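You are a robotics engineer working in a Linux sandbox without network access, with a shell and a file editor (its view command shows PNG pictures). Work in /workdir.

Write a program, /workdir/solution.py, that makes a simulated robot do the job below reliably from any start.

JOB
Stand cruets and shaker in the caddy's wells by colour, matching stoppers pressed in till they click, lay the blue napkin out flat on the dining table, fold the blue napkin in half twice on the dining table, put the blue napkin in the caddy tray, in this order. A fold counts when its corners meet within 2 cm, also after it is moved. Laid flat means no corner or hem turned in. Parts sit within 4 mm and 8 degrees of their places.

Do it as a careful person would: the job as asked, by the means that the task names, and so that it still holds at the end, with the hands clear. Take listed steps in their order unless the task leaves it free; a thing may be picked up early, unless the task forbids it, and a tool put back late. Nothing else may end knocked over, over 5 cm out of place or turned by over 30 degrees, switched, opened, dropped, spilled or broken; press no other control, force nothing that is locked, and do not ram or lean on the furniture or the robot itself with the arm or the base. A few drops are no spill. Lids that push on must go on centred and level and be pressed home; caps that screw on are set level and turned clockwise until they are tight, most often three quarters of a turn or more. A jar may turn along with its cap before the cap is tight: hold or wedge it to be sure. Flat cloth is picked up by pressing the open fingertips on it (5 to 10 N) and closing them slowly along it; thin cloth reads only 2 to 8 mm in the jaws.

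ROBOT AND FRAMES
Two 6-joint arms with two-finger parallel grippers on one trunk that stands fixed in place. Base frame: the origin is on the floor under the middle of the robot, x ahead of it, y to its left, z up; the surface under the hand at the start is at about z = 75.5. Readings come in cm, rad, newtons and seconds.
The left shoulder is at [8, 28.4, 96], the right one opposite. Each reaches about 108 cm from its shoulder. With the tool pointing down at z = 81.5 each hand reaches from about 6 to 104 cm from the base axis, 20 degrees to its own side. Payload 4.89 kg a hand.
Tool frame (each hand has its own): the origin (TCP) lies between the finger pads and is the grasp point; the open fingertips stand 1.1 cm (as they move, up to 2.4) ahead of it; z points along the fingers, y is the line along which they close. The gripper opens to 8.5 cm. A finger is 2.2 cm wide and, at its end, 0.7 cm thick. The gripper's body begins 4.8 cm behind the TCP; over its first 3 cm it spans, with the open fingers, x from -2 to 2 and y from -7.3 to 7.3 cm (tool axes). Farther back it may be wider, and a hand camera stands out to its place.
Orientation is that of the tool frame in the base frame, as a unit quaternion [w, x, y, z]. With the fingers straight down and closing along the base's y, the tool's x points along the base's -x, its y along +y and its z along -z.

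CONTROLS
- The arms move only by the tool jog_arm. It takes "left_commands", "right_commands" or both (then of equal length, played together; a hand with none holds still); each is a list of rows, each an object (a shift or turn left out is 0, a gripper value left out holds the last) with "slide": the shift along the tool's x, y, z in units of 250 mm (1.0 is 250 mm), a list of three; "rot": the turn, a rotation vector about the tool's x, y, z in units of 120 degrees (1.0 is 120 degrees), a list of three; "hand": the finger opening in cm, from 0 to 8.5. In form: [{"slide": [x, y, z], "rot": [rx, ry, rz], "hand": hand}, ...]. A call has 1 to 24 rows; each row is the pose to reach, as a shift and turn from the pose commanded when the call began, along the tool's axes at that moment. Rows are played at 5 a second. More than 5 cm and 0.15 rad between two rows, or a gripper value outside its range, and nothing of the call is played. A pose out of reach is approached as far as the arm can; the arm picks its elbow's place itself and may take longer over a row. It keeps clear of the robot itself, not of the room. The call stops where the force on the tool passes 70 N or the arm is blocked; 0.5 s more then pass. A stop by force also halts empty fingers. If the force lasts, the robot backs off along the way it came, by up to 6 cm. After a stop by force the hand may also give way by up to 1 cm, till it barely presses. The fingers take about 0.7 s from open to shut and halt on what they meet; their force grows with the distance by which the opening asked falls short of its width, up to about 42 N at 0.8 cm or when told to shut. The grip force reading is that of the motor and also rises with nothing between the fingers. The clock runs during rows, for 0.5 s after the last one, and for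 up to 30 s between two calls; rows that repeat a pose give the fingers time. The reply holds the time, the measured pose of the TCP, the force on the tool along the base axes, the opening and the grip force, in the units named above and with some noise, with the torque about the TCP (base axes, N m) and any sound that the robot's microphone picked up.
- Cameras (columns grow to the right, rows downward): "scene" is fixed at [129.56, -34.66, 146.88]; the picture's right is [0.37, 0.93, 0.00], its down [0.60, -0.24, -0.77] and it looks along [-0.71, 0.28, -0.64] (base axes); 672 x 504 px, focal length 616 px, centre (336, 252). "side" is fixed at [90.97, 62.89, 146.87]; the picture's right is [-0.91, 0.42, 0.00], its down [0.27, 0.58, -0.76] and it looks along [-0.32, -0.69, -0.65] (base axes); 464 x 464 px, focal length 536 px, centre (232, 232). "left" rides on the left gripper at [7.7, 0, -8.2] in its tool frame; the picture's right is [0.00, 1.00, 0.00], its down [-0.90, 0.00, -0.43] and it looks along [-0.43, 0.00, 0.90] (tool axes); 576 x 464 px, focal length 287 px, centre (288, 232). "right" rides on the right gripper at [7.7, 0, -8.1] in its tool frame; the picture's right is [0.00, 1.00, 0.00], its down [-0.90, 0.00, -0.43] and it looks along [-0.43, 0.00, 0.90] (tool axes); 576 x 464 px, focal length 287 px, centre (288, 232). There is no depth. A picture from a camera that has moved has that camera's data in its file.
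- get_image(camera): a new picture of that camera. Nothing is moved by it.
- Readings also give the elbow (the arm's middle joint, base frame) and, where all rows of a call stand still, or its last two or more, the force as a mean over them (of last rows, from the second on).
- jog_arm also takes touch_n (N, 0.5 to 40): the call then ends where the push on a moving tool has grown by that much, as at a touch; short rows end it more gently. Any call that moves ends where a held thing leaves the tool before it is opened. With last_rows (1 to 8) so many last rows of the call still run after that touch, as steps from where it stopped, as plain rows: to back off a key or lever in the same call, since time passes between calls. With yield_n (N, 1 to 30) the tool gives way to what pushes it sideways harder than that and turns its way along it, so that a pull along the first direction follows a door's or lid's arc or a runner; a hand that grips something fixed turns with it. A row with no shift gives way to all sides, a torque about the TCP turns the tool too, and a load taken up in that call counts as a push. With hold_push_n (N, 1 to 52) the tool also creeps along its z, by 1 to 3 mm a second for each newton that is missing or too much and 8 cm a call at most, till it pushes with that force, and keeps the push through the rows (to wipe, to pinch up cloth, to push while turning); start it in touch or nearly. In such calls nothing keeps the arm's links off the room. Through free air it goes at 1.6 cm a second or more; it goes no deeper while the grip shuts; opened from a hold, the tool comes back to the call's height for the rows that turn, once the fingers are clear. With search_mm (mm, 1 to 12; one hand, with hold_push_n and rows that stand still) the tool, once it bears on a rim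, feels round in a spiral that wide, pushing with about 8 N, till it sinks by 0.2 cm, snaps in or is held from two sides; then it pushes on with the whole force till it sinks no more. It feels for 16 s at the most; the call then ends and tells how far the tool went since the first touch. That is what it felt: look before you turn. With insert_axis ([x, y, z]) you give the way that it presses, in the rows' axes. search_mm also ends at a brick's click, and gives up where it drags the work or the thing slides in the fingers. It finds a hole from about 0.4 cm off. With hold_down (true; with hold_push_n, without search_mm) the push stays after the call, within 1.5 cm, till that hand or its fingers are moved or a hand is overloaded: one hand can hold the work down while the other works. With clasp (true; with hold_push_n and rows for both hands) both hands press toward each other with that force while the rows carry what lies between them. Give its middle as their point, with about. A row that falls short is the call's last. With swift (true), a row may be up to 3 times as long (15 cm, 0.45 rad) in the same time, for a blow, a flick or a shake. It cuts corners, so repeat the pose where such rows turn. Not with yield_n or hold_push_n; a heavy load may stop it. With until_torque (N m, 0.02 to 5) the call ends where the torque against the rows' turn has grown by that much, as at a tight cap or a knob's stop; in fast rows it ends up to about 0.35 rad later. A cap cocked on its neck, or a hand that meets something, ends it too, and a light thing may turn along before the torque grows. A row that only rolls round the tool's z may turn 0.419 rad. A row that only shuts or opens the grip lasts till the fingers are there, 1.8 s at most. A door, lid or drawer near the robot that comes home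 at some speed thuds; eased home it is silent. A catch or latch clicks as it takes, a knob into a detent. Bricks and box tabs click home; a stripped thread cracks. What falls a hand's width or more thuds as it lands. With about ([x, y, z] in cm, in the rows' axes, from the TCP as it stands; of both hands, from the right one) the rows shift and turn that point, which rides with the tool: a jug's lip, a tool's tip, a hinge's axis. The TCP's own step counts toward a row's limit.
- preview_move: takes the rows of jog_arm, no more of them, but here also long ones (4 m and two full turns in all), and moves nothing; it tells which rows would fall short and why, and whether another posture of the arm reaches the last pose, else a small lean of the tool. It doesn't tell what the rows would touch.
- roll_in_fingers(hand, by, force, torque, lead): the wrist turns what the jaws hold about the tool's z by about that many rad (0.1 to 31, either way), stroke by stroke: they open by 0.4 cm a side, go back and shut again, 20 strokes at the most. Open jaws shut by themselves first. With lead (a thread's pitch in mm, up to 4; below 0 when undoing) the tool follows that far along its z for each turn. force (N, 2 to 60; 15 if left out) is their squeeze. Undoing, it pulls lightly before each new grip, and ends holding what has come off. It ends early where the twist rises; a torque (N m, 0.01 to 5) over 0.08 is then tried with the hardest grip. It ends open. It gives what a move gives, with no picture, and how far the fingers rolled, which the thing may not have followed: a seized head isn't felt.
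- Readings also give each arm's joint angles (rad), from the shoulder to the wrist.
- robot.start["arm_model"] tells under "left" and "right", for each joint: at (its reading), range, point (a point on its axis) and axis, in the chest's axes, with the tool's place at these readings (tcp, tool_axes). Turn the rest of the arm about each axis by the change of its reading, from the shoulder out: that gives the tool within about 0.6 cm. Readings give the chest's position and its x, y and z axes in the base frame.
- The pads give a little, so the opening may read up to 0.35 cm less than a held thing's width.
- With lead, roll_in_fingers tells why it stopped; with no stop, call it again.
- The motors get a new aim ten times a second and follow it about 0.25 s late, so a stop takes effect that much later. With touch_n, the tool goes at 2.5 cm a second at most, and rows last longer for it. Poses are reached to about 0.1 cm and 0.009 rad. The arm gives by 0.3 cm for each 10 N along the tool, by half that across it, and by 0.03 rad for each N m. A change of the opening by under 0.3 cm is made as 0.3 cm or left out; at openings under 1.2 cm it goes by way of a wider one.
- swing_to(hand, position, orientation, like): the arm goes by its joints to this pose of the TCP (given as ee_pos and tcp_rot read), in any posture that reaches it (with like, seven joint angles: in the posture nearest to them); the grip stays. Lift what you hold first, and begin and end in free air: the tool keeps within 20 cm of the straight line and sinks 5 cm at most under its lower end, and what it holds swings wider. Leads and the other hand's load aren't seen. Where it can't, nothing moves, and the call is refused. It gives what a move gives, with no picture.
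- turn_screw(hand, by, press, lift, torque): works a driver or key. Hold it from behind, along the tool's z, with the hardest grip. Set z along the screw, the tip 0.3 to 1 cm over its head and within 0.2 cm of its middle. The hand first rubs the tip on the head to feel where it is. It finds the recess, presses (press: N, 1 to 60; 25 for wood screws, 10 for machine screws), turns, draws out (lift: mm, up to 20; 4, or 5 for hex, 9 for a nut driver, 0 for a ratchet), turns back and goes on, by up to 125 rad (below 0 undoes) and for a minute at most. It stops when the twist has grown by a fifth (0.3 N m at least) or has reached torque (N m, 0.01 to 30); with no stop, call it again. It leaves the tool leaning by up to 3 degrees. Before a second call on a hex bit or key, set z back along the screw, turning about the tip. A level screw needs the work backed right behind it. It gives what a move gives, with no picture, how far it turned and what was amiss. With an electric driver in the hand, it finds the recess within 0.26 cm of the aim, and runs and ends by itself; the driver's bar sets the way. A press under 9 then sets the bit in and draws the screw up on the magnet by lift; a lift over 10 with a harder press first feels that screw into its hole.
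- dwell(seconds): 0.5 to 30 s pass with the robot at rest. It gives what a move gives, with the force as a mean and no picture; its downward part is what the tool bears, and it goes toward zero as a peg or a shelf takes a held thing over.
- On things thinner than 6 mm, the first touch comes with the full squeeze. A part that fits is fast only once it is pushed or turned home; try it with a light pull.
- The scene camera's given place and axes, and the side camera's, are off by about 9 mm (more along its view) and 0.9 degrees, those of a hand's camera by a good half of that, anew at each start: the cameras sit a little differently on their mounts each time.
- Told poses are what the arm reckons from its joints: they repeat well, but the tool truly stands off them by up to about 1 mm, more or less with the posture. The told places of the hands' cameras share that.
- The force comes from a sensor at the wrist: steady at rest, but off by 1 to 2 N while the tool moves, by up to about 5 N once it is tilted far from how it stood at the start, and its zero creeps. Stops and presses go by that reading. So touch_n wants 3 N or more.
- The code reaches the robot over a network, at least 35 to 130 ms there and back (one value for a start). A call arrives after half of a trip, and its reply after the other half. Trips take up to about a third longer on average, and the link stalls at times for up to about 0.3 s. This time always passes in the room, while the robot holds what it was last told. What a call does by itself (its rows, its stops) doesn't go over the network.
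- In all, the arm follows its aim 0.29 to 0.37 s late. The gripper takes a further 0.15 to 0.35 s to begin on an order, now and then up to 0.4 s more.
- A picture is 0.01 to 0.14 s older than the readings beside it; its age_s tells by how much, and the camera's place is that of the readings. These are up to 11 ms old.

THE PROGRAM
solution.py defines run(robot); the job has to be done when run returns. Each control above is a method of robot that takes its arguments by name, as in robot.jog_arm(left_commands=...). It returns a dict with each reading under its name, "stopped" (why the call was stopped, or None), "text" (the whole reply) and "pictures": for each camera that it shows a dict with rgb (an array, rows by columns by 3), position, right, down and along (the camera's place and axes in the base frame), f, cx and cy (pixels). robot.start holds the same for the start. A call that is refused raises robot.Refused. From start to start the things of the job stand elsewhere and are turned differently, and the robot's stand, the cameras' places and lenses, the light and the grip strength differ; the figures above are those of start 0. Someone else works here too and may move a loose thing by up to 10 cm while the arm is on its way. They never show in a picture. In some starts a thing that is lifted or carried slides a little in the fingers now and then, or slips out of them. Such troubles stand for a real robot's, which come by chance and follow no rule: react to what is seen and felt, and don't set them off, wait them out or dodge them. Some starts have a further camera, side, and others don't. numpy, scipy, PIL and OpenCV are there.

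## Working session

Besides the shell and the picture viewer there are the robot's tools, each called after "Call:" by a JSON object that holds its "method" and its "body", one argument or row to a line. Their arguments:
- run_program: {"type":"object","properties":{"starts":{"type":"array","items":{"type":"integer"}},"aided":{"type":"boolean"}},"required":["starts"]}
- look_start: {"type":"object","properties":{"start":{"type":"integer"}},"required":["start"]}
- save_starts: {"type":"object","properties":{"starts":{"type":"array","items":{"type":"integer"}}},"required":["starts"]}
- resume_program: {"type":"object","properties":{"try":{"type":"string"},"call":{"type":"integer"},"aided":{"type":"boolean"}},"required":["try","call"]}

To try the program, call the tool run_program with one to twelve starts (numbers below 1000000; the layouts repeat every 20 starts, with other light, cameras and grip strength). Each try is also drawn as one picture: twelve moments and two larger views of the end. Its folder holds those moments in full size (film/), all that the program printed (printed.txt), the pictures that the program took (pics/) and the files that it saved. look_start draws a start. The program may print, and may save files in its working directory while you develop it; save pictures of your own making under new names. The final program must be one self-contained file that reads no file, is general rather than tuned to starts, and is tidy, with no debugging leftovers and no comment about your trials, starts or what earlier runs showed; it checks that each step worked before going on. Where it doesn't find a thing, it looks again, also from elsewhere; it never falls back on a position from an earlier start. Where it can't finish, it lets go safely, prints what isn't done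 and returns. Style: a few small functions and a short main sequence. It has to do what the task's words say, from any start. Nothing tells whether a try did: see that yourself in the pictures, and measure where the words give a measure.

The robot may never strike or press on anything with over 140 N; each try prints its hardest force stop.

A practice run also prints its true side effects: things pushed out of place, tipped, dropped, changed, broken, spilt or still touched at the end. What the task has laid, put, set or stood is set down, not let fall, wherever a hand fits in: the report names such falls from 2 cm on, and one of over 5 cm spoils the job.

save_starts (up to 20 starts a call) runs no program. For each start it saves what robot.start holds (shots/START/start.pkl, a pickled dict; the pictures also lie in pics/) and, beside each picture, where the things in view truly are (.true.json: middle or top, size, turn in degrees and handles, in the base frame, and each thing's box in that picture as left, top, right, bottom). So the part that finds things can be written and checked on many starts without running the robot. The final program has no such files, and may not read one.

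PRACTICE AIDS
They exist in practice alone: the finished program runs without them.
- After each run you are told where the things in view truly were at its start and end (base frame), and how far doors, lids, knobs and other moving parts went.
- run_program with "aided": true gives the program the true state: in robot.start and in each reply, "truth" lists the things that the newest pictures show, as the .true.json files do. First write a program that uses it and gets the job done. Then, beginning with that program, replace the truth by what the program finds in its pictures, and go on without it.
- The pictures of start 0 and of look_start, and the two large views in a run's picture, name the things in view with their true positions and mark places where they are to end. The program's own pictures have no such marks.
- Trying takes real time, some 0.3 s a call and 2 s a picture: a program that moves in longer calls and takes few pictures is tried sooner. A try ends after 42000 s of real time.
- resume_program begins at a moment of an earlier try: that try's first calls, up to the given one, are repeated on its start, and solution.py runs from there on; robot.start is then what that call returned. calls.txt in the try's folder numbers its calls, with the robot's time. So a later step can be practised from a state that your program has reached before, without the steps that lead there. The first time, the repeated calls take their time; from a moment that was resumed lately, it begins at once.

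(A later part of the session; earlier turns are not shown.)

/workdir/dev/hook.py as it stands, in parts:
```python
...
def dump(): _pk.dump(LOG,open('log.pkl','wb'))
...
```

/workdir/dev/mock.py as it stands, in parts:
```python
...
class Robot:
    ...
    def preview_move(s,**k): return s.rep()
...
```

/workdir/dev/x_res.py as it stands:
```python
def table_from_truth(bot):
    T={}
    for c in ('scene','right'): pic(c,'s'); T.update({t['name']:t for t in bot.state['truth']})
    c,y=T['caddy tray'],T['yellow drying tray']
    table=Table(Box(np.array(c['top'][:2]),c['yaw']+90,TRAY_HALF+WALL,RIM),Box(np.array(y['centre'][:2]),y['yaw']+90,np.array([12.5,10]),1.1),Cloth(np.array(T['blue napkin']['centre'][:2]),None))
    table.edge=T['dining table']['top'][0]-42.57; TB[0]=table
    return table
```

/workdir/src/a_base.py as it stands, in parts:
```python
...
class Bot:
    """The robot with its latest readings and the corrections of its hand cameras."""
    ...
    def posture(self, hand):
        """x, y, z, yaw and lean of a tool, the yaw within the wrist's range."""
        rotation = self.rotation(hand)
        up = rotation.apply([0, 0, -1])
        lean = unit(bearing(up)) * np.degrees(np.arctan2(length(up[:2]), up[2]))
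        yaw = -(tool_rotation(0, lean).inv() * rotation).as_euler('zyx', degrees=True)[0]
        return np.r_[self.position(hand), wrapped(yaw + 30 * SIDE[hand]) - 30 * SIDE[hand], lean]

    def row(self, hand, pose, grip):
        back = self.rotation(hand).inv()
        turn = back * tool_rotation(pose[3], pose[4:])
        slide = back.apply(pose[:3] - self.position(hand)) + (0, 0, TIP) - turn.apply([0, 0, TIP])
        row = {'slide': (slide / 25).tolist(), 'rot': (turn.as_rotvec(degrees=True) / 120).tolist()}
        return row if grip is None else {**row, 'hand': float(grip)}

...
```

```bash
cd /workdir; cat src/b_find.py src/c_survey.py
```

```text
# ---- Finding things in pictures ----

# A shape: (height, radius) from the foot up, the span that has the part's colour, the circles
# that show on its top, and the tilts at which it can rest on a flat end and on its side.
Shape = namedtuple('Shape', 'outline coloured rims standing lying')
CRUET = Shape(((0, 1.9), (5.4, 1.9), (6.6, 1.15), (8.0, 1.1)), (0, 8.0), (1.1, 0.68), (0,), (90,))
SHAKER = Shape(((0, 1.9), (4.1, 1.9), (5.0, 1.35), (5.9, 1.35), (6.4, 0.9)), (0, 5.0), (0.9,), (0,), (90,))
STOPPER = Shape(((0, 0.65), (0.8, 0.65), (0.81, 1.1), (1.75, 1.1), (2.0, 0.92)), (0.8, 2.0), (0.92,), (0, 180), (63, 90))

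Part = namedtuple('Part', 'name shape colour')
BOTTLES = (Part('soy cruet', CRUET, 'black'), Part('chili cruet', CRUET, 'red'),
           Part('vinegar cruet', CRUET, 'white'), Part('sesame shaker', SHAKER, 'green'))
STOPPERS = tuple(Part(f'{part.colour} stopper', STOPPER, part.colour) for part in BOTTLES if part.shape is CRUET)

# The caddy, in the axes of its tray: a row of four wells stands ahead of the tray.
FLOOR, RIM, WALL = 0.6, 3.0, 0.8
TRAY_HALF = np.array([9.3, 10.0])
WELLS = np.array([(13.3, 5.2 * k) for k in (-1.5, -0.5, 0.5, 1.5)])
RING = (2.0, 2.3)

WORKSPACE = Box(np.array([70.0, 0.0]), 0, np.array([35, 65]))

Sighting = namedtuple('Sighting', 'score xy tilt heading')
Cloth = namedtuple('Cloth', 'xy outline')


def likeness(image, colour):
    """How much each pixel looks like the colour, from 0 to 1."""
    red, green, blue = np.moveaxis(cv2.GaussianBlur(image.astype(np.float32), (0, 0), 1), -1, 0)
    light = np.maximum(np.maximum(red, green), blue)
    warm = (red - blue) / (light + 12)
    if colour == 'red':
        return ramp((green - blue) / np.maximum(red - blue, 1), 0.24, 0.14) * ramp((red - green) / (light + 12), 0.2, 0.4)
    if colour == 'green':
        return ramp((green - np.maximum(red, blue)) / (light + 12), -0.05, 0.08)
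    if colour == 'blue':
        return ramp(-warm, 0.05, 0.2)
    if colour == 'yellow':
        return ramp((green - blue) / (light + 12), 0.35, 0.5) * ramp(green / (red + 1), 0.68, 0.76)
    grey = ramp(warm, 0.42, 0.22) * ramp(warm, -0.25, -0.1) * ramp((green - red) / (light + 12), 0.15, 0.08)
    return grey * (ramp(light, 90, 140) if colour == 'white' else ramp(light, 140, 90))


def edges(image, floor):
    """Edge strength and doubled edge direction as complex numbers of size up to 1."""
    down, across = np.gradient(cv2.GaussianBlur(image.astype(np.float32), (0, 0), 1.1), axis=(0, 1))
    doubled = np.atleast_3d((down + 1j * across) ** 2).sum(2)
    size = np.sqrt(np.abs(doubled))
    return doubled / (size * (size + floor) + 1e-9)


def correlate(image, kernel):
    return sum(cv2.filter2D(part(image).astype(np.float32), -1, part(kernel).astype(np.float32),
                            borderType=cv2.BORDER_CONSTANT) for part in (np.real, np.imag))


def peak(scores):
    return np.unravel_index(np.argmax(scores), scores.shape)


def find_circles(view, near, z, radii, reach, cell=0.04):
    """Score and centre of the best set of level, concentric circles at height z."""
    points = grid(near, reach + max(radii) + 0.3, cell)
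    offsets = grid((0, 0), max(radii) + 0.2, cell) @ [1, 1j]
    weights = sum(np.exp(-0.5 * ((abs(offsets) - radius) / (1.5 * cell)) ** 2) for radius in radii)
    kernel = weights / weights.sum() * np.exp(2j * np.angle(offsets))
    scores = correlate(edges(16 * np.sqrt(view.sample(at_height(points, z))), 150 * cell), kernel)
    best = peak(scores * (length(points - near) <= reach))
    return scores[best], points[best]


def height_of(shape):
    return shape.outline[-1][0]


def radius_of(shape):
    return max(radius for _, radius in shape.outline)


def middle_height(shape, tilt):
    """How high the middle of a part lies above what it rests on."""
    up, out = np.cos(np.radians(tilt)), np.sin(np.radians(tilt))
    return max(radius * out - (h - height_of(shape) / 2) * up for h, radius in shape.outline)


def draw(view, shape, middle, tilt, heading, plane, cell):
    """Shades of the part's faces, and its coloured area, as seen on a level grid of points."""
    frame = Rotation.from_euler('yz', [tilt, heading], degrees=True)
    ring = unit(np.arange(0, 360, 15)).T
    shades, paint = np.zeros((2,) + plane.shape[:2], np.float32)

    def fill(circles, shade, coloured):
        points = middle + frame.apply(np.vstack([at_height(ring * r, h - height_of(shape) / 2) for h, r in circles]))
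        flat = (view.on_plane(view.pixels(points), plane[0, 0, 2]) - plane[0, 0, :2]) / cell
        hull = cv2.convexHull(np.int32(16 * flat[:, ::-1]))
        cv2.fillConvexPoly(shades, hull, shade, shift=4)
        cv2.fillConvexPoly(paint, hull, float(coloured), shift=4)

    sections = list(zip(shape.outline, shape.outline[1:]))
    top_in_view = frame.apply([0, 0, 1]) @ (view.eye - middle) > 0
    for low, high in sections if top_in_view else sections[::-1]:
        coloured = shape.coloured[0] <= low[0] and high[0] <= shape.coloured[1]
        fill([low, high], 1.0 if coloured else 2.0, coloured)
    for k, radius in enumerate(shape.rims if top_in_view else ()):
        fill([(height_of(shape), radius)], 2.0 - k, k == 0 and shape is not SHAKER)
    return shades, paint


def match(view, shape, colour, place, floor, poses):
    """Which of the poses best explains the colour and the edges about a place."""
    cell, size = (0.07, 3.2) if shape is STOPPER else (0.14, 8.5)
    plane = at_height(grid(place, size, cell), floor + shape.outline[0][1])
    like, seen = likeness(view.sample(plane, view.masked), colour), edges(16 * np.sqrt(view.sample(plane)), 4)
    pixels, close = view.pixels(plane), length(plane[..., :2] - place) < 0.3 * size
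    sightings = []
    for tilt, heading in poses:
        z = floor + middle_height(shape, tilt)
        middle = at_height(view.on_plane(pixels[len(pixels) // 2, len(pixels) // 2], z), z)
        shades, paint = draw(view, shape, middle, tilt, heading, plane, cell)
        wide, narrow = (cv2.dilate(np.float32(shades > 0), np.ones((n, n))) for n in (11, 3))
        lines = edges(shades, 0.1)
        contrast = correlate(like, paint / paint.sum() - (wide - narrow) / (wide - narrow).sum())
        scores = np.sqrt(ramp(contrast, 0, 1)) * correlate(seen, lines / abs(lines).sum()) * close
        sightings.append(Sighting(scores.max(), view.on_plane(pixels[peak(scores)], z), tilt, heading))
    return max(sightings, key=lambda sighting: sighting.score)


def candidates(view, shape, colour, near, reach, floor):
    """Places within reach of near where the colour stands out at the part's size."""
    cell, radius = 0.2, radius_of(shape)
    points = grid(near, reach + 4, cell)
    like = likeness(view.sample(at_height(points, floor + shape.outline[0][1]), view.masked), colour)
    blobs = cv2.GaussianBlur(like, (0, 0), 0.7 * radius / cell) - cv2.GaussianBlur(like, (0, 0), 1.6 * radius / cell)
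    blobs *= (blobs == cv2.dilate(blobs, np.ones((9, 9)))) * (length(points - near) < reach + 3)
    return points[blobs > 0.05][np.argsort(-blobs[blobs > 0.05])[:8]]


def spot_part(part, floor_at, allowed, view, near, reach):
    """The part's most likely pose in the picture: standing, lying or on its head."""
    def best_pose(place, floor, step):
        poses = [(tilt, 0) for tilt in part.shape.standing]
        poses += [(tilt, heading) for tilt in part.shape.lying for heading in range(-180, 180, step)]
        return match(view, part.shape, part.colour, place, floor, poses)

    rough = [best_pose(place, floor_at(place), 30)
             for place in candidates(view, part.shape, part.colour, near, reach, floor_at(near))]
    best = max((sighting for sighting in rough if allowed(sighting.xy)), key=lambda each: each.score, default=None)
    if best is None or best.score < 0.1:
        return None
    floor = floor_at(best.xy)
    middle = at_height(best.xy, floor + middle_height(part.shape, best.tilt))
    best = best_pose(view.on_plane(view.pixels(middle), floor + part.shape.outline[0][1]), floor, 10)
    if best.tilt == 0:
        score, xy = find_circles(view, best.xy, floor + height_of(part.shape), part.shape.rims, 0.4)
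        best = best._replace(xy=xy) if score > 0.2 else best
    return best if best.score > 0.14 else None


def match_caddy(view, near, reach, headings, cell):
    """Score and tray of the best fit of the caddy's walls and rings to the picture's edges."""
    points = grid(near, reach + 19, cell)
    seen = edges(16 * np.sqrt(view.sample(at_height(points, RIM))), 4)
    fits = []
    for heading in headings:
        local = Box(np.zeros(2), heading).inner(grid((0, 0), 19, cell))
        walls = abs((abs(local) - TRAY_HALF).max(-1) - WALL / 2) - WALL / 2
        rings = abs(length(local[:, :, None] - WELLS).min(-1) - np.mean(RING)) - np.ptp(RING) / 2
        scores = 1.0 * (length(points - near) <= reach)
        for gaps in (walls, rings):
            lines = edges(ramp(gaps, cell / 2, -cell / 2), 0.1)
            scores *= np.sqrt(ramp(correlate(seen, lines / abs(lines).sum()), 0, 1))
        fits.append((scores.max(), Box(points[peak(scores)], heading, TRAY_HALF + WALL, RIM)))
    return max(fits, key=lambda fit: fit[0])


def spot_caddy(view, near, reach, headings=range(-180, 180, 4)):
    _, rough = match_caddy(view, near, reach, headings, 0.3)
    score, caddy = match_caddy(view, rough.xy, 1.5, rough.heading + np.arange(-4, 4.1, 0.5), 0.12)
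    return caddy if score > 0.27 else None


def well_colours(view, caddy):
    """Which well has which colour."""
    rings = caddy.outer(WELLS)[:, None] + np.mean(RING) * unit(np.arange(0, 360, 6)).T
    likes = [view.sample(at_height(rings, RIM - 0.2), likeness(view.rgb, part.colour)).mean(1) for part in BOTTLES]
    return {part.colour: WELLS[k] for part, k in zip(BOTTLES, linear_sum_assignment(likes, maximize=True)[1])}


def largest_patch(mask, points):
    """The outline of the largest patch of a mask over a grid of points; empty if there is none."""
    patches = cv2.morphologyEx(np.uint8(mask & (WORKSPACE.gap(points) < 0)), cv2.MORPH_OPEN, np.ones((3, 3)))
    contours = cv2.findContours(patches, cv2.RETR_EXTERNAL, cv2.CHAIN_APPROX_NONE)[0]
    if not contours:
        return np.zeros((0, 2))
    columns, rows = max(contours, key=cv2.contourArea)[:, 0].T
    return points[rows, columns]


def area(outline):
    return cv2.contourArea(np.float32(outline)) if len(outline) else 0.0


def box_of(outline, top=0):
    """The smallest rectangle round an outline, heading most nearly along x."""
    turned = Box(np.zeros(2), wrapped(cv2.minAreaRect(np.float32(outline))[2], 90))
    low, high = turned.inner(outline).min(0), turned.inner(outline).max(0)
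    return Box(turned.outer((low + high) / 2), turned.heading, (high - low) / 2, top)


def spot_drying_tray(view, near, reach):
    points = grid(near, reach + 17, 0.2)
    outline = largest_patch(likeness(view.sample(at_height(points, 1.0), view.masked), 'yellow') > 0.5, points)
    return box_of(outline, 1.1) if area(outline) > 150 else None


def spot_napkin(view, near, reach):
    """The napkin's outline, anticlockwise, a point each millimetre, taken half way up the edge's blur."""
    points = grid(near, reach + 18, 0.1)
    image = view.sample(at_height(points, 0.2), view.masked).astype(np.float32)
    rough = np.uint8(likeness(image, 'blue') > 0.5)
    blueness = cv2.GaussianBlur(image[..., 2] - image[..., 0], (0, 0), 1.5)
    inside, outside = (cv2.erode(mask, np.ones((9, 9))).astype(np.float32) for mask in (rough, 1 - rough))
    cloth, ground = (cv2.GaussianBlur(blueness * mask, (0, 0), 8) / (cv2.GaussianBlur(mask, (0, 0), 8) + 1e-6)
                     for mask in (inside, outside))
    outline = largest_patch((inside > 0) | (outside == 0) & (blueness > (cloth + ground) / 2), points)
    if area(outline) < 60:
        return None
    outline = gaussian_filter1d(outline, 1.5, axis=0, mode='wrap')
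    outline = outline if cv2.contourArea(np.float32(outline), True) > 0 else outline[::-1]
    way = np.cumsum(length(outline - np.roll(outline, 1, 0)))
    outline = np.stack([np.interp(np.arange(0, way[-1], 0.1), way, part) for part in outline.T], -1)
    return Cloth(outline.mean(0), outline)


# ---- Looking round the table ----

LOOKOUTS = np.array([(x, y) for x in (55, 72, 89) for y in range(-54, 55, 18)], float)


class Table:
    """What is known of the table: its near edge and where the things on it are."""

    def __init__(self, caddy, drying_tray, napkin):
        self.caddy, self.drying_tray, self.napkin = caddy, drying_tray, napkin
        self.edge, self.wells, self.loose, self.seated = 0.0, {}, {}, []

    def well(self, part):
        return self.caddy.outer(self.wells[part.colour])

    def row_of_wells(self):
        return Box(self.caddy.outer(WELLS.mean(0)), self.caddy.heading, np.ptp(WELLS, axis=0) / 2 + 3, RIM)

    def holders(self):
        return [self.caddy, self.row_of_wells(), self.drying_tray]

    def floor(self, xy):
        return FLOOR - 0.05 if min(box.gap(xy) for box in self.holders()) < 0 else 0.0

    def obstacles(self):
        seated = [Box(self.well(part), 0, (1.7, 1.7), FLOOR + height_of(CRUET) + 1.2) for part in self.seated]
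        return [*self.holders(), box_of(self.napkin.outline, 4), *self.loose.values(), *seated]

    def note(self, part, sighting):
        """Keeps the room that a loose part takes up."""
        half = (height_of(part.shape) / 2 if sighting.tilt % 180 else radius_of(part.shape), radius_of(part.shape))
        top = self.floor(sighting.xy) + 2 * middle_height(part.shape, sighting.tilt)
        self.loose[part] = Box(sighting.xy, sighting.heading, half, top)


def hand_for(xy):
    """The right hand, which serves the caddy, wherever it reaches well."""
    return 'right' if length(xy - ARM_BASE['right']) < 82 or xy[1] < 0 else 'left'


def lift_clear(bot, hand):
    if bot.height(hand) < 14:
        bot.go(hand, Aim(z=15, lean=UPRIGHT))


def park(bot, *hands):
    for hand in hands:
        rest = np.array([55, 52 * SIDE[hand]])
        if length(bot.place(hand) - rest) > 1:
            lift_clear(bot, hand)
            bot.go(hand, Aim(rest, 22, 0, UPRIGHT, OPEN))


def look_aim(xy, height, yaw):
    """Where a hand's camera has a place in good view from so high above the table."""
    return Aim(xy + unit(yaw) * (7.7 - 0.24 * height), height - 10.5, yaw, UPRIGHT, OPEN)


def look(bot, hand, xy, height, yaw=0):
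    aim = look_aim(xy, height, yaw)
    bot.go(hand, Aim(z=max(bot.height(hand), min(aim.z, 16)), lean=UPRIGHT), aim, Aim())
    return bot.view(hand)


def glimpse(bot, spot):
    """Roughly where a thing is, by the first camera that shows it with the arms out of the way."""
    park(bot, *HANDS)
    seen = (spot(bot.view(camera), WORKSPACE.xy, 50) for camera in ('scene', *HANDS))
    return next(filter(None, seen), WORKSPACE).xy


def find(bot, spot, name, height, near=None):
    """Looks for a thing near a place, then all over the table, till looks from two sides agree on it."""
    near = glimpse(bot, spot) if near is None else near
    places, sightings = [near] * 3 + list(LOOKOUTS[np.argsort(length(LOOKOUTS - near))]), []
    hand = hand_for(near)
    for _, yaw in zip(range(len(places) + 6), cycle((-60, 0, 60))):
        place = places.pop(0) if places else near
        if length(place - near) > 3:
            hand, near = hand_for(place), place
        park(bot, *set(HANDS) - {hand})
        found = spot(look(bot, hand, place, height, yaw), place, 13)
        if found and WORKSPACE.gap(found.xy) < 0:
            if any(length(found.xy - earlier.xy) < 0.035 * height for earlier in sightings[-2:]):
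                return found
            sightings.append(found)
            places[:0] = [found.xy] * 2
    raise Trouble(f'the {name} was not found')


def follow_caddy(bot, table):
    """Looks at the caddy from where the right hand is, or from higher up, till it is seen to stand still."""
    for _ in range(10):
        last = table.caddy
        seen = spot_caddy(bot.view('right'), last.xy, 12, last.heading + np.arange(-28, 29, 4))
        table.caddy = seen or last
        if seen is None:
            bot.go('right', Aim(z=min(bot.height('right') + 5, 30)), Aim())
        elif length(seen.xy - last.xy) < 0.4:
            return
        else:
            bot.wait(1)
    raise Trouble('the caddy was lost from sight')


def fit_mount(pictures, marks):
    """The camera's correction under which all pictures agree on the marks' places, and how well they do."""
    fit = np.r_[np.zeros(6), np.ravel([mark[0] for mark in marks])]
    for reach in (1.8, 0.5):
        seen = []
        for picture in pictures:
            view = View(picture, fit[:6])
            for k, (_, z, radii) in enumerate(marks):
                score, xy = find_circles(view, fit[6 + 2 * k:8 + 2 * k], z, radii, reach)
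                seen += [(picture, k, view.pixels(at_height(xy, z)), z)] if score > 0.15 else []

        def misses(x):
            gaps = [View(picture, x[:6]).on_plane(pixel, z) - x[6 + 2 * k:8 + 2 * k] for picture, k, pixel, z in seen]
            return np.r_[np.ravel(gaps) / 0.05, x[:3] / 0.5, x[3:6] / 0.009]

        fit = least_squares(misses, least_squares(misses, fit, loss='soft_l1').x, loss='cauchy').x
    return fit[:6], (abs(misses(fit)[:-6]) < 3).sum() / (2 * len(pictures) * len(marks))


def calibrate(bot, marks):
    """Finds how the hand cameras sit on their mounts from level circles (xy, z, radii) seen from several sides."""
    middles = [np.mean([mark[0] for mark in circles], 0) for circles in marks if circles]
    require(len(middles) == 2 and middles[0][1] - middles[1][1] > 35, 'each hand needs marks on its own side')
    pictures = {hand: [] for hand in HANDS}
    for shift, height, yaw in (((0, 0), 26, -90), ((0, 11), 34, 0), ((-5, -9), 26, 0), ((0, 0), 26, 90)):
        bot.move({hand: [look_aim(middle + shift, height, yaw), Aim()] for hand, middle in zip(pictures, middles)})
        for hand in pictures:
            pictures[hand].append(bot.view(hand).picture)
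    for hand, circles in zip(pictures, marks):
        bot.mount[hand], agreement = fit_mount(pictures[hand], circles)
        require(agreement > 0.6, f'the {hand} camera could not be calibrated')


def feel_edge(bot, table):
    """Lowers the shut fingers in front of the table and feels for its edge."""
    x, y = table.napkin.outline[:, 0].min() - 12, table.napkin.xy[1]
    for back in range(7, 22, 7):
        bot.go('right', Aim(z=max(bot.height('right'), 12)), Aim((x - back, y), 4, 90, UPRIGHT, SHUT))
        if not bot.go('right', Aim(z=-1.5), touch_n=4):
            touched = bot.go('right', Aim((x + 12, y)), step=0.4, touch_n=3)
            edge = bot.place('right')[0] + 0.7
            bot.go('right', Aim((edge - 3, y)), Aim(z=14))
            require(touched, "the table's edge was not felt")
            return edge
    raise Trouble("the table's edge was not found")


def survey(bot):
    """Finds the things of the job and the table's edge, and calibrates the hand cameras on the way."""
    table = Table(find(bot, spot_caddy, 'caddy', 36), find(bot, spot_drying_tray, 'drying tray', 38),
                  find(bot, spot_napkin, 'napkin', 40))
    table.edge = feel_edge(bot, table)
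    tops = []
    for part in BOTTLES + STOPPERS:
        sighting = locate(bot, table, part, table.drying_tray.xy, 28)
        table.note(part, sighting)
        tops += [(sighting.xy, table.loose[part].top, part.shape.rims)] if sighting.tilt == 0 else []
    calibrate(bot, [tops, [(well, RIM, RING) for well in table.caddy.outer(WELLS)]])
    table.caddy = find(bot, spot_caddy, 'caddy', 30, table.caddy.xy)
    table.wells = well_colours(bot.view(hand_for(table.caddy.xy)), table.caddy)
    return table


def locate(bot, table, part, near, height=22):
    """Finds a part on the table, away from the other parts and the wells."""
    taken = [*table.loose.values(), *(Box(table.caddy.outer(well), 0, (1.2, 1.2)) for well in WELLS)]

    def allowed(xy):
        return xy[0] > table.edge and min(box.gap(xy) for box in taken) > 0.8

    return find(bot, partial(spot_part, part, table.floor, allowed), part.name, height, near)
```

```bash
cd /workdir; cat src/d_parts.py; cd dev; cat mk.sh hook.py x_res.py x_cl2.py ng.sh nt.sh s2.py s3.py ed.py
```

```text
# ---- Cruets, shaker and stoppers ----

def free_spot(table):
    """A place that both hands reach with the tool upright, well clear of the things and of the table's edge."""
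    places = grid((table.caddy.xy + table.drying_tray.xy) / 2, 24, 1).reshape(-1, 2)
    places = places[(length(places - ARM_BASE['left']) < 87) & (length(places - ARM_BASE['right']) < 80)]
    room = np.min([box.gap(places) for box in table.obstacles()], 0)
    inland = places[:, 0] - table.edge
    return places[np.argmax(np.minimum(np.minimum(room, 6), inland - 5) + 0.1 * inland)]


def free_yaw(table, xy, opening, liked):
    """The yaw nearest to the liked one at which the open fingers have room on both sides of a place."""
    yaws = np.arange(-135, 136, 15)
    fingers = xy + np.multiply.outer((-1, 1), (opening / 2 + 0.7) * unit(yaws + 90).T)
    room = np.min([abs(box.gap(fingers)) for box in table.obstacles()], (0, 1))
    return yaws[np.argmax(np.minimum(room, 2.2) - abs(yaws - liked) / 500)]


def jaws_for(part):
    return 2 * radius_of(part.shape) + 2.2


def grasp(bot, hand, part, xy, z, yaw, lean=UPRIGHT):
    """Comes down on a part with care and shuts the fingers on it."""
    bot.go(hand, Aim(xy, max(z + 6, 11), yaw, lean, jaws_for(part)))
    bot.go(hand, Aim(z=z), touch_n=5)
    require(bot.height(hand) < z + 1.5, f'the fingers met something above the {part.name}')
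    bot.go(hand, Aim(grip=SHUT))
    require(1 < bot.opening(hand) < 2 * radius_of(part.shape) + 0.4, f'the {part.name} is not in the fingers')


def pick(bot, table, hand, part, sighting, yaw, hold):
    """Grasps a part from above with the fingertips so high over what it rests on."""
    grasp(bot, hand, part, thick_end(part, sighting), table.floor(sighting.xy) + hold, yaw)


def thick_end(part, sighting):
    """Where a part is grasped: its middle, but a lying stopper's head."""
    return sighting.xy + 0.35 * unit(sighting.heading) * (part.shape is STOPPER and sighting.tilt % 180 > 0)


def carry(bot, table, hand, route, yaw, hold, girth=2.6):
    """Takes what a hand holds along a route, just high enough to clear the things on it."""
    stops = [bot.place(hand), *route]
    way = np.vstack([np.linspace(a, b, int(length(b - a) / 2) + 2) for a, b in zip(stops, stops[1:])])
    tops = maximum_filter1d(np.max([box.top * (box.gap(way) < girth) for box in table.obstacles()], 0), 3)
    yaws = np.interp(range(len(way)), (0, len(way) - 1), (bot.posture(hand)[3], yaw))
    bot.go(hand, *(Aim(xy, top + hold + 3.2, turn, grip=SHUT) for xy, top, turn in zip(way, tops, yaws)), step=2.2)
    require(bot.opening(hand) > 1, 'what the hand carried has slipped out')


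def open_and_rise(bot, hand, opening):
    bot.go(hand, Aim(grip=opening))
    bot.go(hand, Aim(z=max(bot.height(hand) + 3, 13)))


def set_down(bot, hand, part):
    """Lowers a part till it stands and lets go of it."""
    bot.go(hand, Aim(z=0.1, grip=SHUT), step=0.3, touch_n=3)
    open_and_rise(bot, hand, jaws_for(part))


def shift(bot, table, hand, part, sighting):
    """Brings a part to a free spot; one that lies is turned so that its top points away from the robot."""
    if sighting.tilt % 180:
        yaw = sighting.heading if abs(sighting.heading) <= 135 else wrapped(sighting.heading, 180)
        end_yaw, hold, girth = np.clip(wrapped(yaw - sighting.heading), -135, 135), 0.3, 4.8
    else:
        yaw = end_yaw = free_yaw(table, sighting.xy, jaws_for(part), 0)
        hold, girth = 0.4 if part.shape is STOPPER else 1.6, 2.6
    pick(bot, table, hand, part, sighting, yaw, hold)
    carry(bot, table, hand, [free_spot(table)], end_yaw, hold, girth)
    set_down(bot, hand, part)


def tip_up(bot, part, sighting):
    """Grasps a lying part with the tool leaning over its top, and leans the tool back till the part stands."""
    way, turn = unit(sighting.heading), min(sighting.tilt, 90)
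    low = 0.2 + 1.1 * unit(0.55 * turn)[1]
    grasp(bot, 'right', part, thick_end(part, sighting) - 0.3 * way, low, sighting.heading, 0.55 * turn * way)
    bot.go('right', Aim(z=height_of(part.shape) / 2 + 3, grip=SHUT), Aim(lean=-0.45 * turn * way, grip=SHUT), step=2)
    set_down(bot, 'right', part)


def lower_into(bot, xy, seat, margin):
    """Lowers the right hand to a seat, feeling round for the hole if it stops short; returns whether it got in."""
    bot.go('right', Aim(xy, grip=SHUT))
    bot.go('right', Aim(z=seat - 0.6, grip=SHUT), step=0.3, touch_n=4)
    if bot.height('right') > seat + margin:
        bot.go('right', Aim(), Aim(), hold_push_n=8, search_mm=4)
    return seat - 0.5 < bot.height('right') < seat + margin and bot.opening('right') > 1


def press_home(bot):
    """Presses harder and harder till the stopper clicks."""
    for push in (15, 25, 35, 50):
        if 'snap' not in bot.heard:
            bot.go('right', *[Aim()] * 4, hold_push_n=push)
    bot.go('right', Aim(z=bot.height('right') - 0.03 * min(-bot.force('right')[2], 0)))


def seat(bot, table, part, sighting):
    """Stands a bottle in its well or presses a stopper into its cruet; if it does not go in, it is put back."""
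    stopper, yaw = part.shape is STOPPER, wrapped(table.caddy.heading + 45, 180) - 135
    hold = 1.0 if stopper else RIM - FLOOR + 0.4
    pick(bot, table, 'right', part, sighting, free_yaw(table, sighting.xy, jaws_for(part), yaw), hold)
    carry(bot, table, 'right', [table.well(part) - 7 * unit(table.caddy.heading), table.well(part)], yaw, hold)
    follow_caddy(bot, table)
    while length(bot.place('right') - table.well(part)) > 1.5:
        bot.go('right', Aim(z=max(bot.height('right'), 14)), Aim(table.well(part)), Aim(), step=2.2)
        follow_caddy(bot, table)
    bot.heard = ''
    if stopper:
        score, mouth = find_circles(bot.view('right'), table.well(part), FLOOR + height_of(CRUET), CRUET.rims, 0.7)
        done = score > 0.15 and lower_into(bot, mouth, FLOOR + height_of(CRUET) - 0.8 + hold, 0.5)
    else:
        _, well = find_circles(bot.view('right'), table.well(part), RIM, RING, 0.2)
        done = lower_into(bot, well, FLOOR + hold, 1.5)
    if not done and 'snap' not in bot.heard:
        carry(bot, table, 'right', [free_spot(table)], yaw, hold + 1)
        set_down(bot, 'right', part)
        return
    if stopper:
        press_home(bot)
    open_and_rise(bot, 'right', 2 * radius_of(part.shape) + 1.4)
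    table.seated.append(part)


def advance(bot, table, hand, part, sighting):
    """The next move on a part's way from wherever and however it rests to its seat."""
    clear = min(box.gap(sighting.xy) for box in table.obstacles()) > 3
    if hand == 'right' and sighting.tilt == 0:
        seat(bot, table, part, sighting)
    elif hand == 'right' and clear and abs(sighting.heading) <= 30:
        tip_up(bot, part, sighting)
    else:
        shift(bot, table, hand, part, sighting)


def bring_home(bot, table, part):
    near = table.loose.pop(part).xy
    for _ in range(14):
        sighting = locate(bot, table, part, near)
        hand = hand_for(sighting.xy)
        park(bot, *set(HANDS) - {hand})
        try:
            advance(bot, table, hand, part, sighting)
        except Trouble:
            free_hand(bot, hand)
        if part in table.seated:
            return
        near = bot.place(hand)
    raise Trouble(f'the {part.name} could not be seated')


def free_hand(bot, hand):
    """After a mishap: sets down what the hand may still hold, opens it and lifts it clear."""
    bot.wait(1.5)
    if bot.state[hand + '_grip_force'] > 15 and bot.opening(hand) > 1:
        bot.go(hand, Aim(z=0.1), touch_n=3)
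    open_and_rise(bot, hand, min(bot.opening(hand) + 2, OPEN))


def fill_wells(bot, table):
    for parts in (BOTTLES, STOPPERS):
        for part in sorted(parts, key=lambda each: length(table.loose[each].xy - table.caddy.xy)):
            bring_home(bot, table, part)
cd /workdir; cat src/[a-y]_*.py dev/hook.py "${@}" > solution.py; python -m py_compile solution.py


import pickle as _pk, functools as _ft
LOG=[]; TAG=['']; B=[None]
def note(*a): print('%4d'%B[0].robot.n,*[np.round(x,2).tolist() if isinstance(x,(np.ndarray,float,np.floating)) else x for x in a],file=open('notes.txt','a'))
class Count:
    def __init__(s,r): s.r=r; s.n=0
    def __getattr__(s,k):
        a=getattr(s.r,k)
        if k in('start','Refused'): return a
        def f(**o):
            s.n+=1; rep=a(**o)
            if rep.get('stopped') and 'changed' not in rep['stopped'] and 'it sank' not in rep['stopped']: note('STOP',rep['stopped'][:90],rep['left_ee_pos'],rep['right_ee_pos'])
            if rep.get('heard'): note('HEARD',rep['heard'])
            return rep
        return f
_init=Bot.__init__
def _i(self,r): _init(self,Count(r)); B[0]=self
Bot.__init__=_i
_view=Bot.view
def _logview(self,camera):
    v=_view(self,camera); p=dict(v.picture,cam=camera,tag=TAG[0],truth=self.state.get('truth'),mount=self.mount[camera].copy(),t=self.state['t'],n=self.robot.n)
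    if camera in HANDS: p['posture']=self.posture(camera); p['w']=self.opening(camera)
    p['rgb']=cv2.imencode('.jpg',p['rgb'][...,::-1],[cv2.IMWRITE_JPEG_QUALITY,96,cv2.IMWRITE_JPEG_SAMPLING_FACTOR,cv2.IMWRITE_JPEG_SAMPLING_FACTOR_444])[1].tobytes()
    LOG.append(p); return v
Bot.view=_logview
def pic(cam,tag): t=TAG[0]; TAG[0]=tag; v=B[0].view(cam); TAG[0]=t; return v
def truth(n): return next((t for t in B[0].state.get('truth') or [] if t['name']==n),None)
def dump(): _pk.dump(LOG,open('log.pkl','wb'))
def wrap(name,before=None,after=None,tag=None):
    f=globals()[name]
    def g(*a,**k):
        t=TAG[0]
        if tag: TAG[0]=tag(*a,**k) if callable(tag) else tag
        try:
            if before: before(*a,**k)
            r=f(*a,**k)
            if after: after(r,*a,**k)
            return r
        finally: TAG[0]=t
    globals()[name]=g
_ti=Trouble.__init__
def _t(self,m): _ti(self,m); note('TROUBLE',m[:110])
Trouble.__init__=_t
def gaps(tag):
    t=truth('blue napkin')
    if not t: return
    K=np.array(t['own_corners']); D=length(K[:,None]-K)
    if np.sort(D.ravel())[7]>12: return note('  ',tag,'open',t['lies_open'],'diag',D[0,2],D[1,3])
    if D.max()>20:
        K=K[np.argsort(K[:,1])]; return note('  ',tag,'R',K[:2].ravel()-np.tile([TB[0].edge,0,75.5],2),'L',K[2:].ravel()-np.tile([TB[0].edge,0,75.5],2))
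    note('  ',tag,'MAX %.1f'%D.max(),(K-K.mean(0)).round(1)[:,:2].tolist(),'x',K[:,0].mean()-TB[0].edge,'top',t['top_z'])
def err(name,xy):
    t=truth(name); return None if t is None else (np.round(xy-t['centre'][:2],2).tolist(),t['tilt'])
TB=[None]
wrap('survey',tag='survey',after=lambda r,b:(TB.__setitem__(0,r),note('survey t',b.state['t'],'edge',r.edge,r.caddy.xy,float(r.caddy.heading),r.drying_tray.xy,2*r.drying_tray.half,''.join(sorted(r.wells,key=lambda k:r.wells[k][1])))))
wrap('fit_mount',after=lambda r,*a:note('mount',r[0][:3],r[1]))
wrap('locate',tag=lambda b,t,p,*a:'loc '+p.name)
wrap('advance',tag=lambda b,t,h,p,s:'adv '+p.name,before=lambda b,t,h,p,s:note(p.name,h,'%.2f'%s.score,s.xy,s.tilt,s.heading,err(p.name,s.xy)))
wrap('lower_into',after=lambda r,b,xy,z,m:note('   in',r,b.height('right')-z,b.place('right')-xy,b.heard))
wrap('press_home',after=lambda r,b:note('   press',b.heard))
wrap('see_napkin',tag=lambda b,t,h=40:'flat' if h==40 else 'quarter',after=lambda o,b,t,h=40:(note('nap t',round(b.state['t']),'area',area(o)/NAPKIN**2,'flaw',flaw(o,NAPKIN if h==40 else NAPKIN/2+.4),2*box_of(o).half,box_of(o).xy),gaps('true')))
wrap('gather',after=lambda r,b,q:note('   gather',[(h[0],x.xy.round().tolist(),b.opening(h)) for h,x in q.items()]))
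wrap('scoop',before=lambda b,e,y:gaps('pre'),after=lambda r,b,e,y:(pic('right','scoop'),note('   scoop',b.opening('right'),b.force('right')),gaps('post')))
wrap('unravel',tag='kite',before=lambda b,t:note('UNRAVEL',hands_on_cloth(b)))
wrap('shake_out',before=lambda b,s,p,q:note('   shake %.2f %.2f'%(p.score,q.score),length(p.xy-q.xy),[round(float(length(np.array(truth('blue napkin')['own_corners'])[:,:2]-c.xy).min()),1) for c in (p,q)] if truth('blue napkin') else ''))
wrap('hang_taut',after=lambda r,*a:(note('   taut',r),pic('scene','taut')))
def _cerr(r,b,t):
    c=truth('caddy tray')
    if c and length(t.caddy.xy-c['top'][:2])>.4: note('   caddy off',t.caddy.xy-c['top'][:2])
wrap('follow_caddy',after=_cerr)
wrap('fold_once',tag='strip'); wrap('stow',tag='stow')
_run=run
def run(robot):
    try: _run(robot)
    finally: dump()
def table_from_truth(bot):
    T={}
    for c in ('scene','right'): pic(c,'s'); T.update({t['name']:t for t in bot.state['truth']})
    c,y=T['caddy tray'],T['yellow drying tray']
    table=Table(Box(np.array(c['top'][:2]),c['yaw']+90,TRAY_HALF+WALL,RIM),Box(np.array(y['centre'][:2]),y['yaw']+90,np.array([12.5,10]),1.1),Cloth(np.array(T['blue napkin']['centre'][:2]),None))
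    table.edge=T['dining table']['top'][0]-42.57; TB[0]=table
    return table
_sn=see_napkin
def see_napkin(bot,table,h=40):
    o=_sn(bot,table,h)
    if bot.state['t']>620 and h==40: raise Trouble('time up')
    return o
def run(robot):
    bot=Bot(robot)
    k=int(bot.robot.start['left_ee_pos'][0]*100+bot.robot.start['right_ee_pos'][1]*100)%2
    VAR[1]=(1.3,3)[k]; note('VAR',VAR)
    try:
        table=survey(bot)
        for k in range(8):
            try:
                if bot.state['t']>620: break
                lay_flat(bot,table); fold_twice(bot,table)
            except Trouble: bot.wait(1); continue
            stow(bot,table); break
        park(bot,*HANDS)
    except Trouble: pass
    finally: dump()
r=$1; shift
for s in "$@"; do echo "$s: $(grep -E 'VAR|gather|taut|TROUBLE|nap t|UNRAV' /workdir/runs/${r}_start$s/notes.txt | sed -E 's/^ *[0-9]+ +//; s/ +/ /g; s/VAR/\n   V/; s/nap t [0-9]+ area ([0-9.]+) flaw ([0-9.]+).*/A\1:\2/; s/, \[[0-9. ,-]*\],//g; s/TROUBLE stopped in row/SLIP/; s/: the held.*//; s/gather //' | tr '\n' ' ' | sed "s/[][(),']//g; s/  */ /g; s/ V/\n   V/g")"; done
# compact notes: nt.sh RUN starts...
r=$1; shift
for s in "$@"; do echo "== $s"; awk '
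/ mount /{ if ($NF<0.85) print; next }
/ (left|right) 0\.[0-9][0-9] \[/{ n[$2 $3]++; if (n[$2 $3]>2 || $8!=0) print; next }
/in True/{ if ($4>0.3 || $4<-0.3) print; next }
/press snap/{next}
/HEARD snap/{next}
/ post /{next}
/pre MAX/{next}
/ area 0.33 /{next}
/open 0.33/{next}
/ nap t /{ printf "%s ", $0; getline; $1=""; $2=""; print "|" $0; next }
{print}' /workdir/runs/${r}_start$s/notes.txt | sed 's/, /,/g' | cut -c1-190; done
from ev import *
# s2.py run start:n,... width cols half
run=sys.argv[1]; ims=[];T=[]; half=float(sys.argv[5]) if len(sys.argv)>5 else 22
C={}
for it in sys.argv[2].split(','):
    s,n=it.split(':'); L=C.setdefault(s,None) or load(f'{run}_start{s}'); C[s]=L
    p=min(L,key=lambda p:abs(p['n']-int(n))); v=mkview(p); t=tr(p,'blue napkin')
    c=np.array(t['centre'])-(0,0,75.5) if t else np.array([65,0,.5])
    if p['cam'] in HANDS and p['posture'][2]>10:
        im=v.sample(at_height(grid(c[:2],half,half/200)[::-1,::-1],.3))
        for q in (t or {}).get('own_corners',[]):
            u=200-(v.on_plane(v.pixels(np.array(q)-(0,0,75.5)),.3)-c[:2])*200/half; cv2.circle(im,(int(u[1]),int(u[0])),5,(255,255,0),1)
    elif p['cam'] in HANDS: im=v.rgb[:,56:520]
    else: im=cv2.getRectSubPix(v.rgb,(int(2*half*v.f/length(c-v.eye)),)*2,tuple(map(float,v.pixels(c))))
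    ims.append(im); T.append(it)
ims[0]=cv2.resize(ims[0],(300,300))
mont(ims,int(sys.argv[4]),int(sys.argv[3]),tags=T)
from ev import *
# s3.py run start:n,... width cols : raw pictures
run=sys.argv[1]; ims=[];T=[];C={}
for it in sys.argv[2].split(','):
    s,n=it.split(':'); L=C.setdefault(s,None) or load(f'{run}_start{s}'); C[s]=L
    p=min(L,key=lambda p:abs(p['n']-int(n))); ims.append(p['rgb']); T.append(f"{s}:{p['n']} {p['cam']}")
mont(ims,int(sys.argv[4]),int(sys.argv[3]),tags=T)
import re
def sub(f,a,b,n=1):
    f='/workdir/'+f; s=open(f).read(); assert s.count(a)>=1,(f,a); open(f,'w').write(s.replace(a,b) if n==0 else s.replace(a,b,n))
def fn(f,name,new):
    """replace top-level function"""
    f='/workdir/'+f; s=open(f).read(); m=re.search(r'^def %s\(.*?(?=\n\n\n|\Z)'%name,s,re.S|re.M); assert m,name
    t=s[:m.start()]+new.strip('\n')+s[m.end():] if new else s[:m.start()]+s[m.end()+3:]
    open(f,'w').write(t.rstrip('\n')+'\n')
```

```bash
cd /workdir/dev; tail -25 ../runs/043_start13/notes.txt | cut -c1-200; cat x_prev.py; sed -n 125,145p ../runs/043_start13/calls.txt | cut -c1-200; cat ../runs/043_start16/notes.txt | cut -c1-170 | head -60
```

```text
  92    gather [('r', [75.0, -16.0], 0.25), ('l', [67.0, -0.0], 0.25)]
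  96    taut 22.35
 108 nap t 237 area 0.94 flaw 1.69 [29.4, 30.3] [67.38, -15.11]
 108    true open 0.94 diag 42.0 39.05
 119 nap t 264 area 1.0 flaw 0.67 [30.1, 29.87] [67.51, -15.24]
 119    true open 0.99 diag 42.09 41.68
 123    gather [('l', [66.0, -3.0], 0.25), ('r', [69.0, -28.0], 0.19)]
 130    pre R [-0.84, -26.4, -0.3, -0.74, -26.0, -0.5] L [-0.74, 3.3, 0.2, -0.64, 3.7, -0.4]
 134    scoop 0.19 [0.9, 1.2, -0.5]
 134    post R [-0.84, -26.3, -0.3, -0.74, -25.9, -0.5] L [-0.54, 3.0, 1.6, -0.64, 3.6, 1.2]
 137 TROUBLE an arm did not get to where it was sent
 138 UNRAVEL ['left']
 140 TROUBLE an arm did not get to where it was sent
 141 UNRAVEL ['left']
 143 TROUBLE an arm did not get to where it was sent
 144 UNRAVEL ['left']
 146 TROUBLE an arm did not get to where it was sent
 147 UNRAVEL ['left']
 149 TROUBLE an arm did not get to where it was sent
 150 UNRAVEL ['left']
 152 TROUBLE an arm did not get to where it was sent
 153 UNRAVEL ['left']
 155 TROUBLE an arm did not get to where it was sent
 156 UNRAVEL ['left']
 158 TROUBLE an arm did not get to where it was sent
def run(robot):
    bot=Bot(robot); table=table_from_truth(bot)
    p=bot.posture('right'); print(p.round(1),bot.state['right_joint angles'])
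    def pv(q,say=False):
        r=robot.preview_move(right_commands=[bot.row('right',np.array(q,float),None)]); t=r['text']
        if say: print(t[:400])
        return 'short' not in t or 'none' in t.lower()[:60], t
    for k,q in enumerate(([p[0]-3.5,p[1],p[2],p[3],-36,0],[p[0]-3.5,p[1],p[2],p[3],-32,0],[p[0]-3.5,p[1],13,p[3],0,0],[p[0]-3.5,p[1],7,p[3],-18,0])): pv(q,True)
    dump()
125 291.9 s jog_arm
126 295.6 s jog_arm
127 297.2 s jog_arm
128 299.7 s jog_arm
129 303.2 s jog_arm
130 303.5 s get_image
131 308.9 s jog_arm
132 311.8 s jog_arm
133 314.5 s jog_arm
134 314.6 s get_image
135 320.1 s jog_arm
136 321.7 s jog_arm
137 323.4 s jog_arm
138 324.9 s dwell
139 326.5 s jog_arm
140 327.5 s jog_arm
141 329.0 s dwell
142 330.2 s jog_arm
143 331.1 s jog_arm
144 332.7 s dwell
145 334.1 s jog_arm
   0 VAR [21, 1.3, 10]
  80 mount [-0.08, 0.74, -0.51] 0.96
  80 mount [0.29, 0.28, 0.79] 1.0
  86 survey t 171.6 edge 42.44 [61.6, -42.72] 5.0 [62.81, 21.76] [24.28, 19.34] greenredwhiteblack
  90 nap t 181 area 0.33 flaw 10.27 [19.23, 25.02] [69.59, -6.7]
  90    true open 0.33 diag 21.63 19.19
  90    shake 0.80 1.04 23.77 [0.1, 0.6]
  94    gather [('r', [75.0, -11.0], 0.24), ('l', [67.0, 5.0], 0.24)]
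  98    taut 20.96
 110 nap t 239 area 0.81 flaw 4.53 [29.31, 28.7] [66.66, -10.94]
 110    true open 0.81 diag 39.66 35.37
 110    shake 0.98 1.05 26.15 [0.1, 0.3]
 114    gather [('l', [57.0, -2.0], 0.33), ('r', [56.0, -23.0], 0.29)]
 118    taut 19.71
 130 nap t 294 area 0.81 flaw 4.04 [29.62, 28.65] [66.51, -6.65]
 130    true open 0.81 diag 39.14 35.56
 130    shake 0.97 1.05 26.28 [0.2, 0.2]
 134    gather [('l', [57.0, 1.0], 0.33), ('r', [56.0, -20.0], 0.29)]
 138    taut 20.12
 150 nap t 349 area 0.83 flaw 3.92 [29.56, 28.4] [66.09, -6.49]
 150    true open 0.83 diag 38.52 36.38
 150    shake 0.93 0.94 27.99 [0.3, 0.2]
 154    gather [('r', [80.0, -15.0], 0.24), ('l', [74.0, 6.0], 0.29)]
 158    taut 22.33
 170 nap t 405 area 0.97 flaw 2.87 [29.72, 29.98] [66.6, -10.92]
 170    true open 0.96 diag 41.96 35.09
 181 nap t 431 area 0.91 flaw 2.21 [30.22, 29.09] [65.29, -9.51]
 181    true open 0.91 diag 39.26 36.14
 197 nap t 474 area 0.96 flaw 2.35 [29.53, 29.56] [63.79, -8.27]
 197    true open 0.96 diag 41.35 35.59
 200    gather [('r', [52.0, -21.0], 0.0)]
 203    gather [('r', [53.0, -21.0], 0.33)]
 203 UNRAVEL ['right']
 215    gather [('l', [54.0, -7.0], 0.04)]
 218    gather [('l', [54.0, -7.0], 0.33)]
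 222    taut 34.24
 233 nap t 597 area 0.47 flaw 11.35 [39.11, 18.15] [62.76, -15.08]
 233    true open 0.48 diag 38.75 4.23
 233    shake 0.93 0.64 23.62 [0.8, 0.2]
 237    gather [('l', [56.0, 1.0], 0.24), ('r', [58.0, -19.0], 0.15)]
 240    gather [('r', [58.0, -19.0], 0.68)]
 244    taut 20.4
 256 nap t 662 area 0.49 flaw 11.38 [18.12, 38.93] [61.53, -15.75]
 256    true open 0.5 diag 39.85 3.13
 256 TROUBLE time up
```

```bash
cd /workdir/dev; python s2.py 043 16:90,16:110,16:130,16:150,16:170,16:181,16:197,16:233 330 4
```

```text
(no output)
```

View /workdir/dev/m0.png

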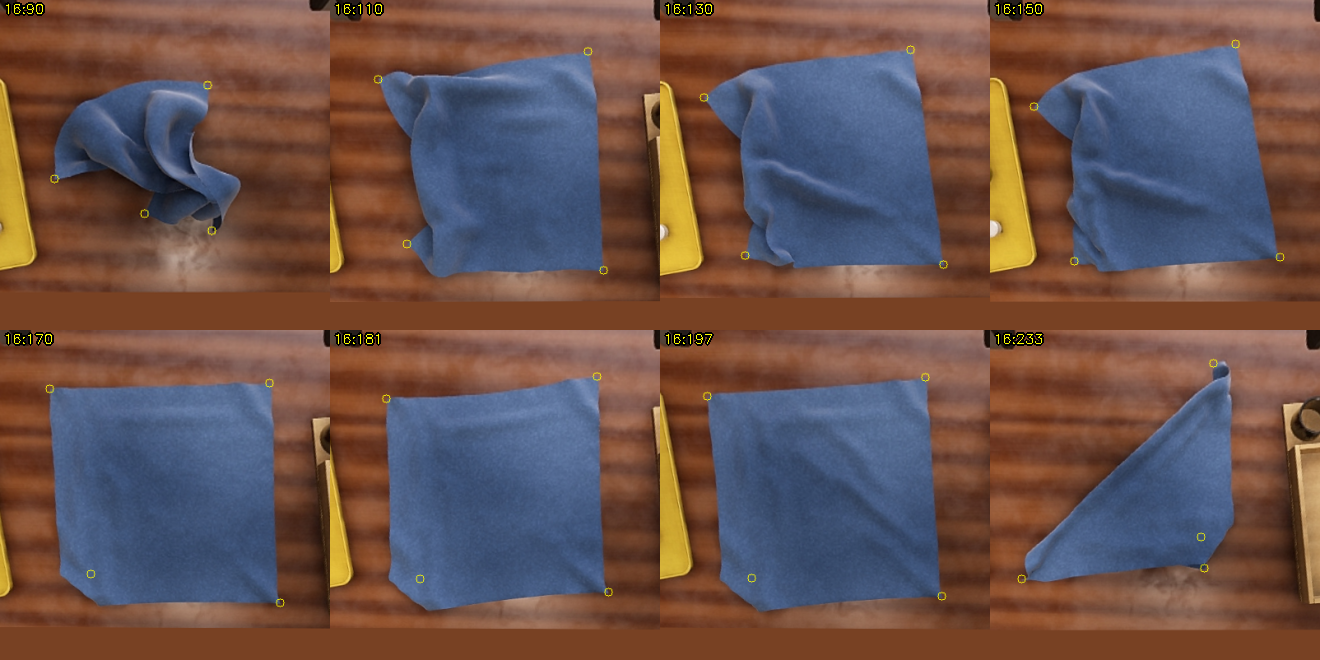

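```bash
cd /workdir/dev; cat > x_prev.py <<'E'
import re
def run(robot):
    bot=Bot(robot); table=table_from_truth(bot)
    p=bot.posture('right')
    def pv(q):
        n=6
        rows=[bot.row('right',np.array(w,float),None) for w in ([p[0]+4,p[1],10,p[3],-20,0],[47,q[1],10,(q[3]+p[3])/2,-20,0],[47,q[1],q[2]]+q[3:],q)]
        t=robot.preview_move(right_commands=rows)['text']
        m=re.findall(r'([0-9.]+) cm',t)
        return t,(m[0] if m else '-')
    print(pv([38,-23.5,1.3,-90,-42,0])[0][:500])
    for yaw,z,lx,ly in ((-90,1.3,-42,0),(90,-1.7,-42,0),(90,2,-42,0),(90,10,-42,0),(-90,1.3,-30,0),(90,-1.7,-38,0),(-90,1.3,-41,10),(-90,1.3,-41,-10)):
        print(yaw,z,lx,ly,[pv([38,y,z,yaw,lx,ly])[1] for y in (-8,-14,-18,-22,-25,-28,-32)])
    dump()
E
sh mk.sh dev/x_res.py dev/x_prev.py
```

```text
(no output)
```

Call:
{"method": "resume_program", "body": {
  "try": "043_start13",
  "call": 136,
  "aided": true
}}

```text
start 13: the program ran to its end; ended at 324 s after 59 calls; force stops 0; side effects: blue napkin is still touched; picture: runs/045_start13/film.png
truly, at the start (base frame, cm): table caddy middle [64.7, -46.7, 77.0], turned -91.0 degrees; soy cruet middle [65.7, 12.1, 80.0], turned -94.0 degrees; vinegar cruet middle [73.7, 20.6, 80.0], turned -94.0 degrees; chili cruet middle [73.2, 11.6, 80.0], turned -94.0 degrees; sesame shaker middle [66.2, 21.0, 79.2], turned -94.0 degrees; black stopper middle [58.8, 22.5, 77.0], turned -94.0 degrees; white stopper middle [58.1, 11.5, 77.0], turned -94.0 degrees; red stopper middle [58.5, 17.0, 77.0], turned -94.0 degrees; blue napkin middle [66.5, -12.8, 77.4], its own corners [[57.6, -19.1, 75.7], [60.0, -10.1, 75.6], [64.3, 1.4, 77.3], [77.2, -18.6, 75.6]], 33% lying open; dining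 table top [85.0, -15.0, 75.5], turned 90.0 degrees; caddy tray top [61.6, -46.6, 76.1], turned -91.0 degrees; yellow drying tray middle [65.5, 16.6, 76.0], turned -94.0 degrees
truly, at the end (base frame, cm): table caddy middle [64.7, -46.7, 77.0], turned -91.0 degrees; soy cruet middle [65.7, 12.1, 80.0], turned -94.0 degrees; vinegar cruet middle [73.7, 20.6, 80.0], turned -94.0 degrees; chili cruet middle [73.2, 11.6, 80.0], turned -94.0 degrees; sesame shaker middle [66.2, 21.0, 79.2], turned -94.0 degrees; black stopper middle [58.8, 22.5, 77.0], turned -94.0 degrees; white stopper middle [58.1, 11.5, 77.0], turned -94.0 degrees; red stopper middle [58.5, 17.0, 77.0], turned -94.0 degrees; blue napkin middle [48.2, -19.2, 76.0], its own corners [[41.6, -26.7, 75.7], [41.4, -25.3, 77.8], [41.7, -26.4, 77.6], [41.6, -26.3, 75.2]], 26% lying open; dining table top [85.0, -15.0, 75.5], turned 90.0 degrees; caddy tray top [61.6, -46.6, 76.1], turned -91.0 degrees; yellow drying tray middle [65.5, 16.6, 76.0], turned -94.0 degrees
right hand would fall short: row 4 (row 4: the arm would meet the robot's body; short by 3.1 cm and 0.0 rad; no clear posture reaches the last pose from here; it does with the tool turned by [0.14, 0.192, 0.122] rad about the base axes)
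-90 1.3 -42 0 ['-', '-', '-', '1.3', '4.7', '7.3', '0.4']
90 -1.7 -42 0 ['5.3', '5.0', '4.8', '4.5', '4.3', '4.1', '7.2']
90 2 -42 0 ['3.7', '3.5', '3.3', '3.2', '3.0', '2.8', '4.9']
90 10 -42 0 ['0.5', '0.5', '0.4', '0.3', '0.4', '0.3', '0.5']
-90 1.3 -30 0 ['-', '-', '-', '-', '2.3', '4.4', '6.3']
90 -1.7 -38 0 ['5.3', '5.0', '4.8', '4.5', '4.3', '4.1', '6.5']
-90 1.3 -41 10 ['4.2', '-', '-', '-', '-', '3.1', '6.8']
-90 1.3 -41 -10 ['-', '-', '1.1', '5.5', '7.9', '8.9', '2.6']
```

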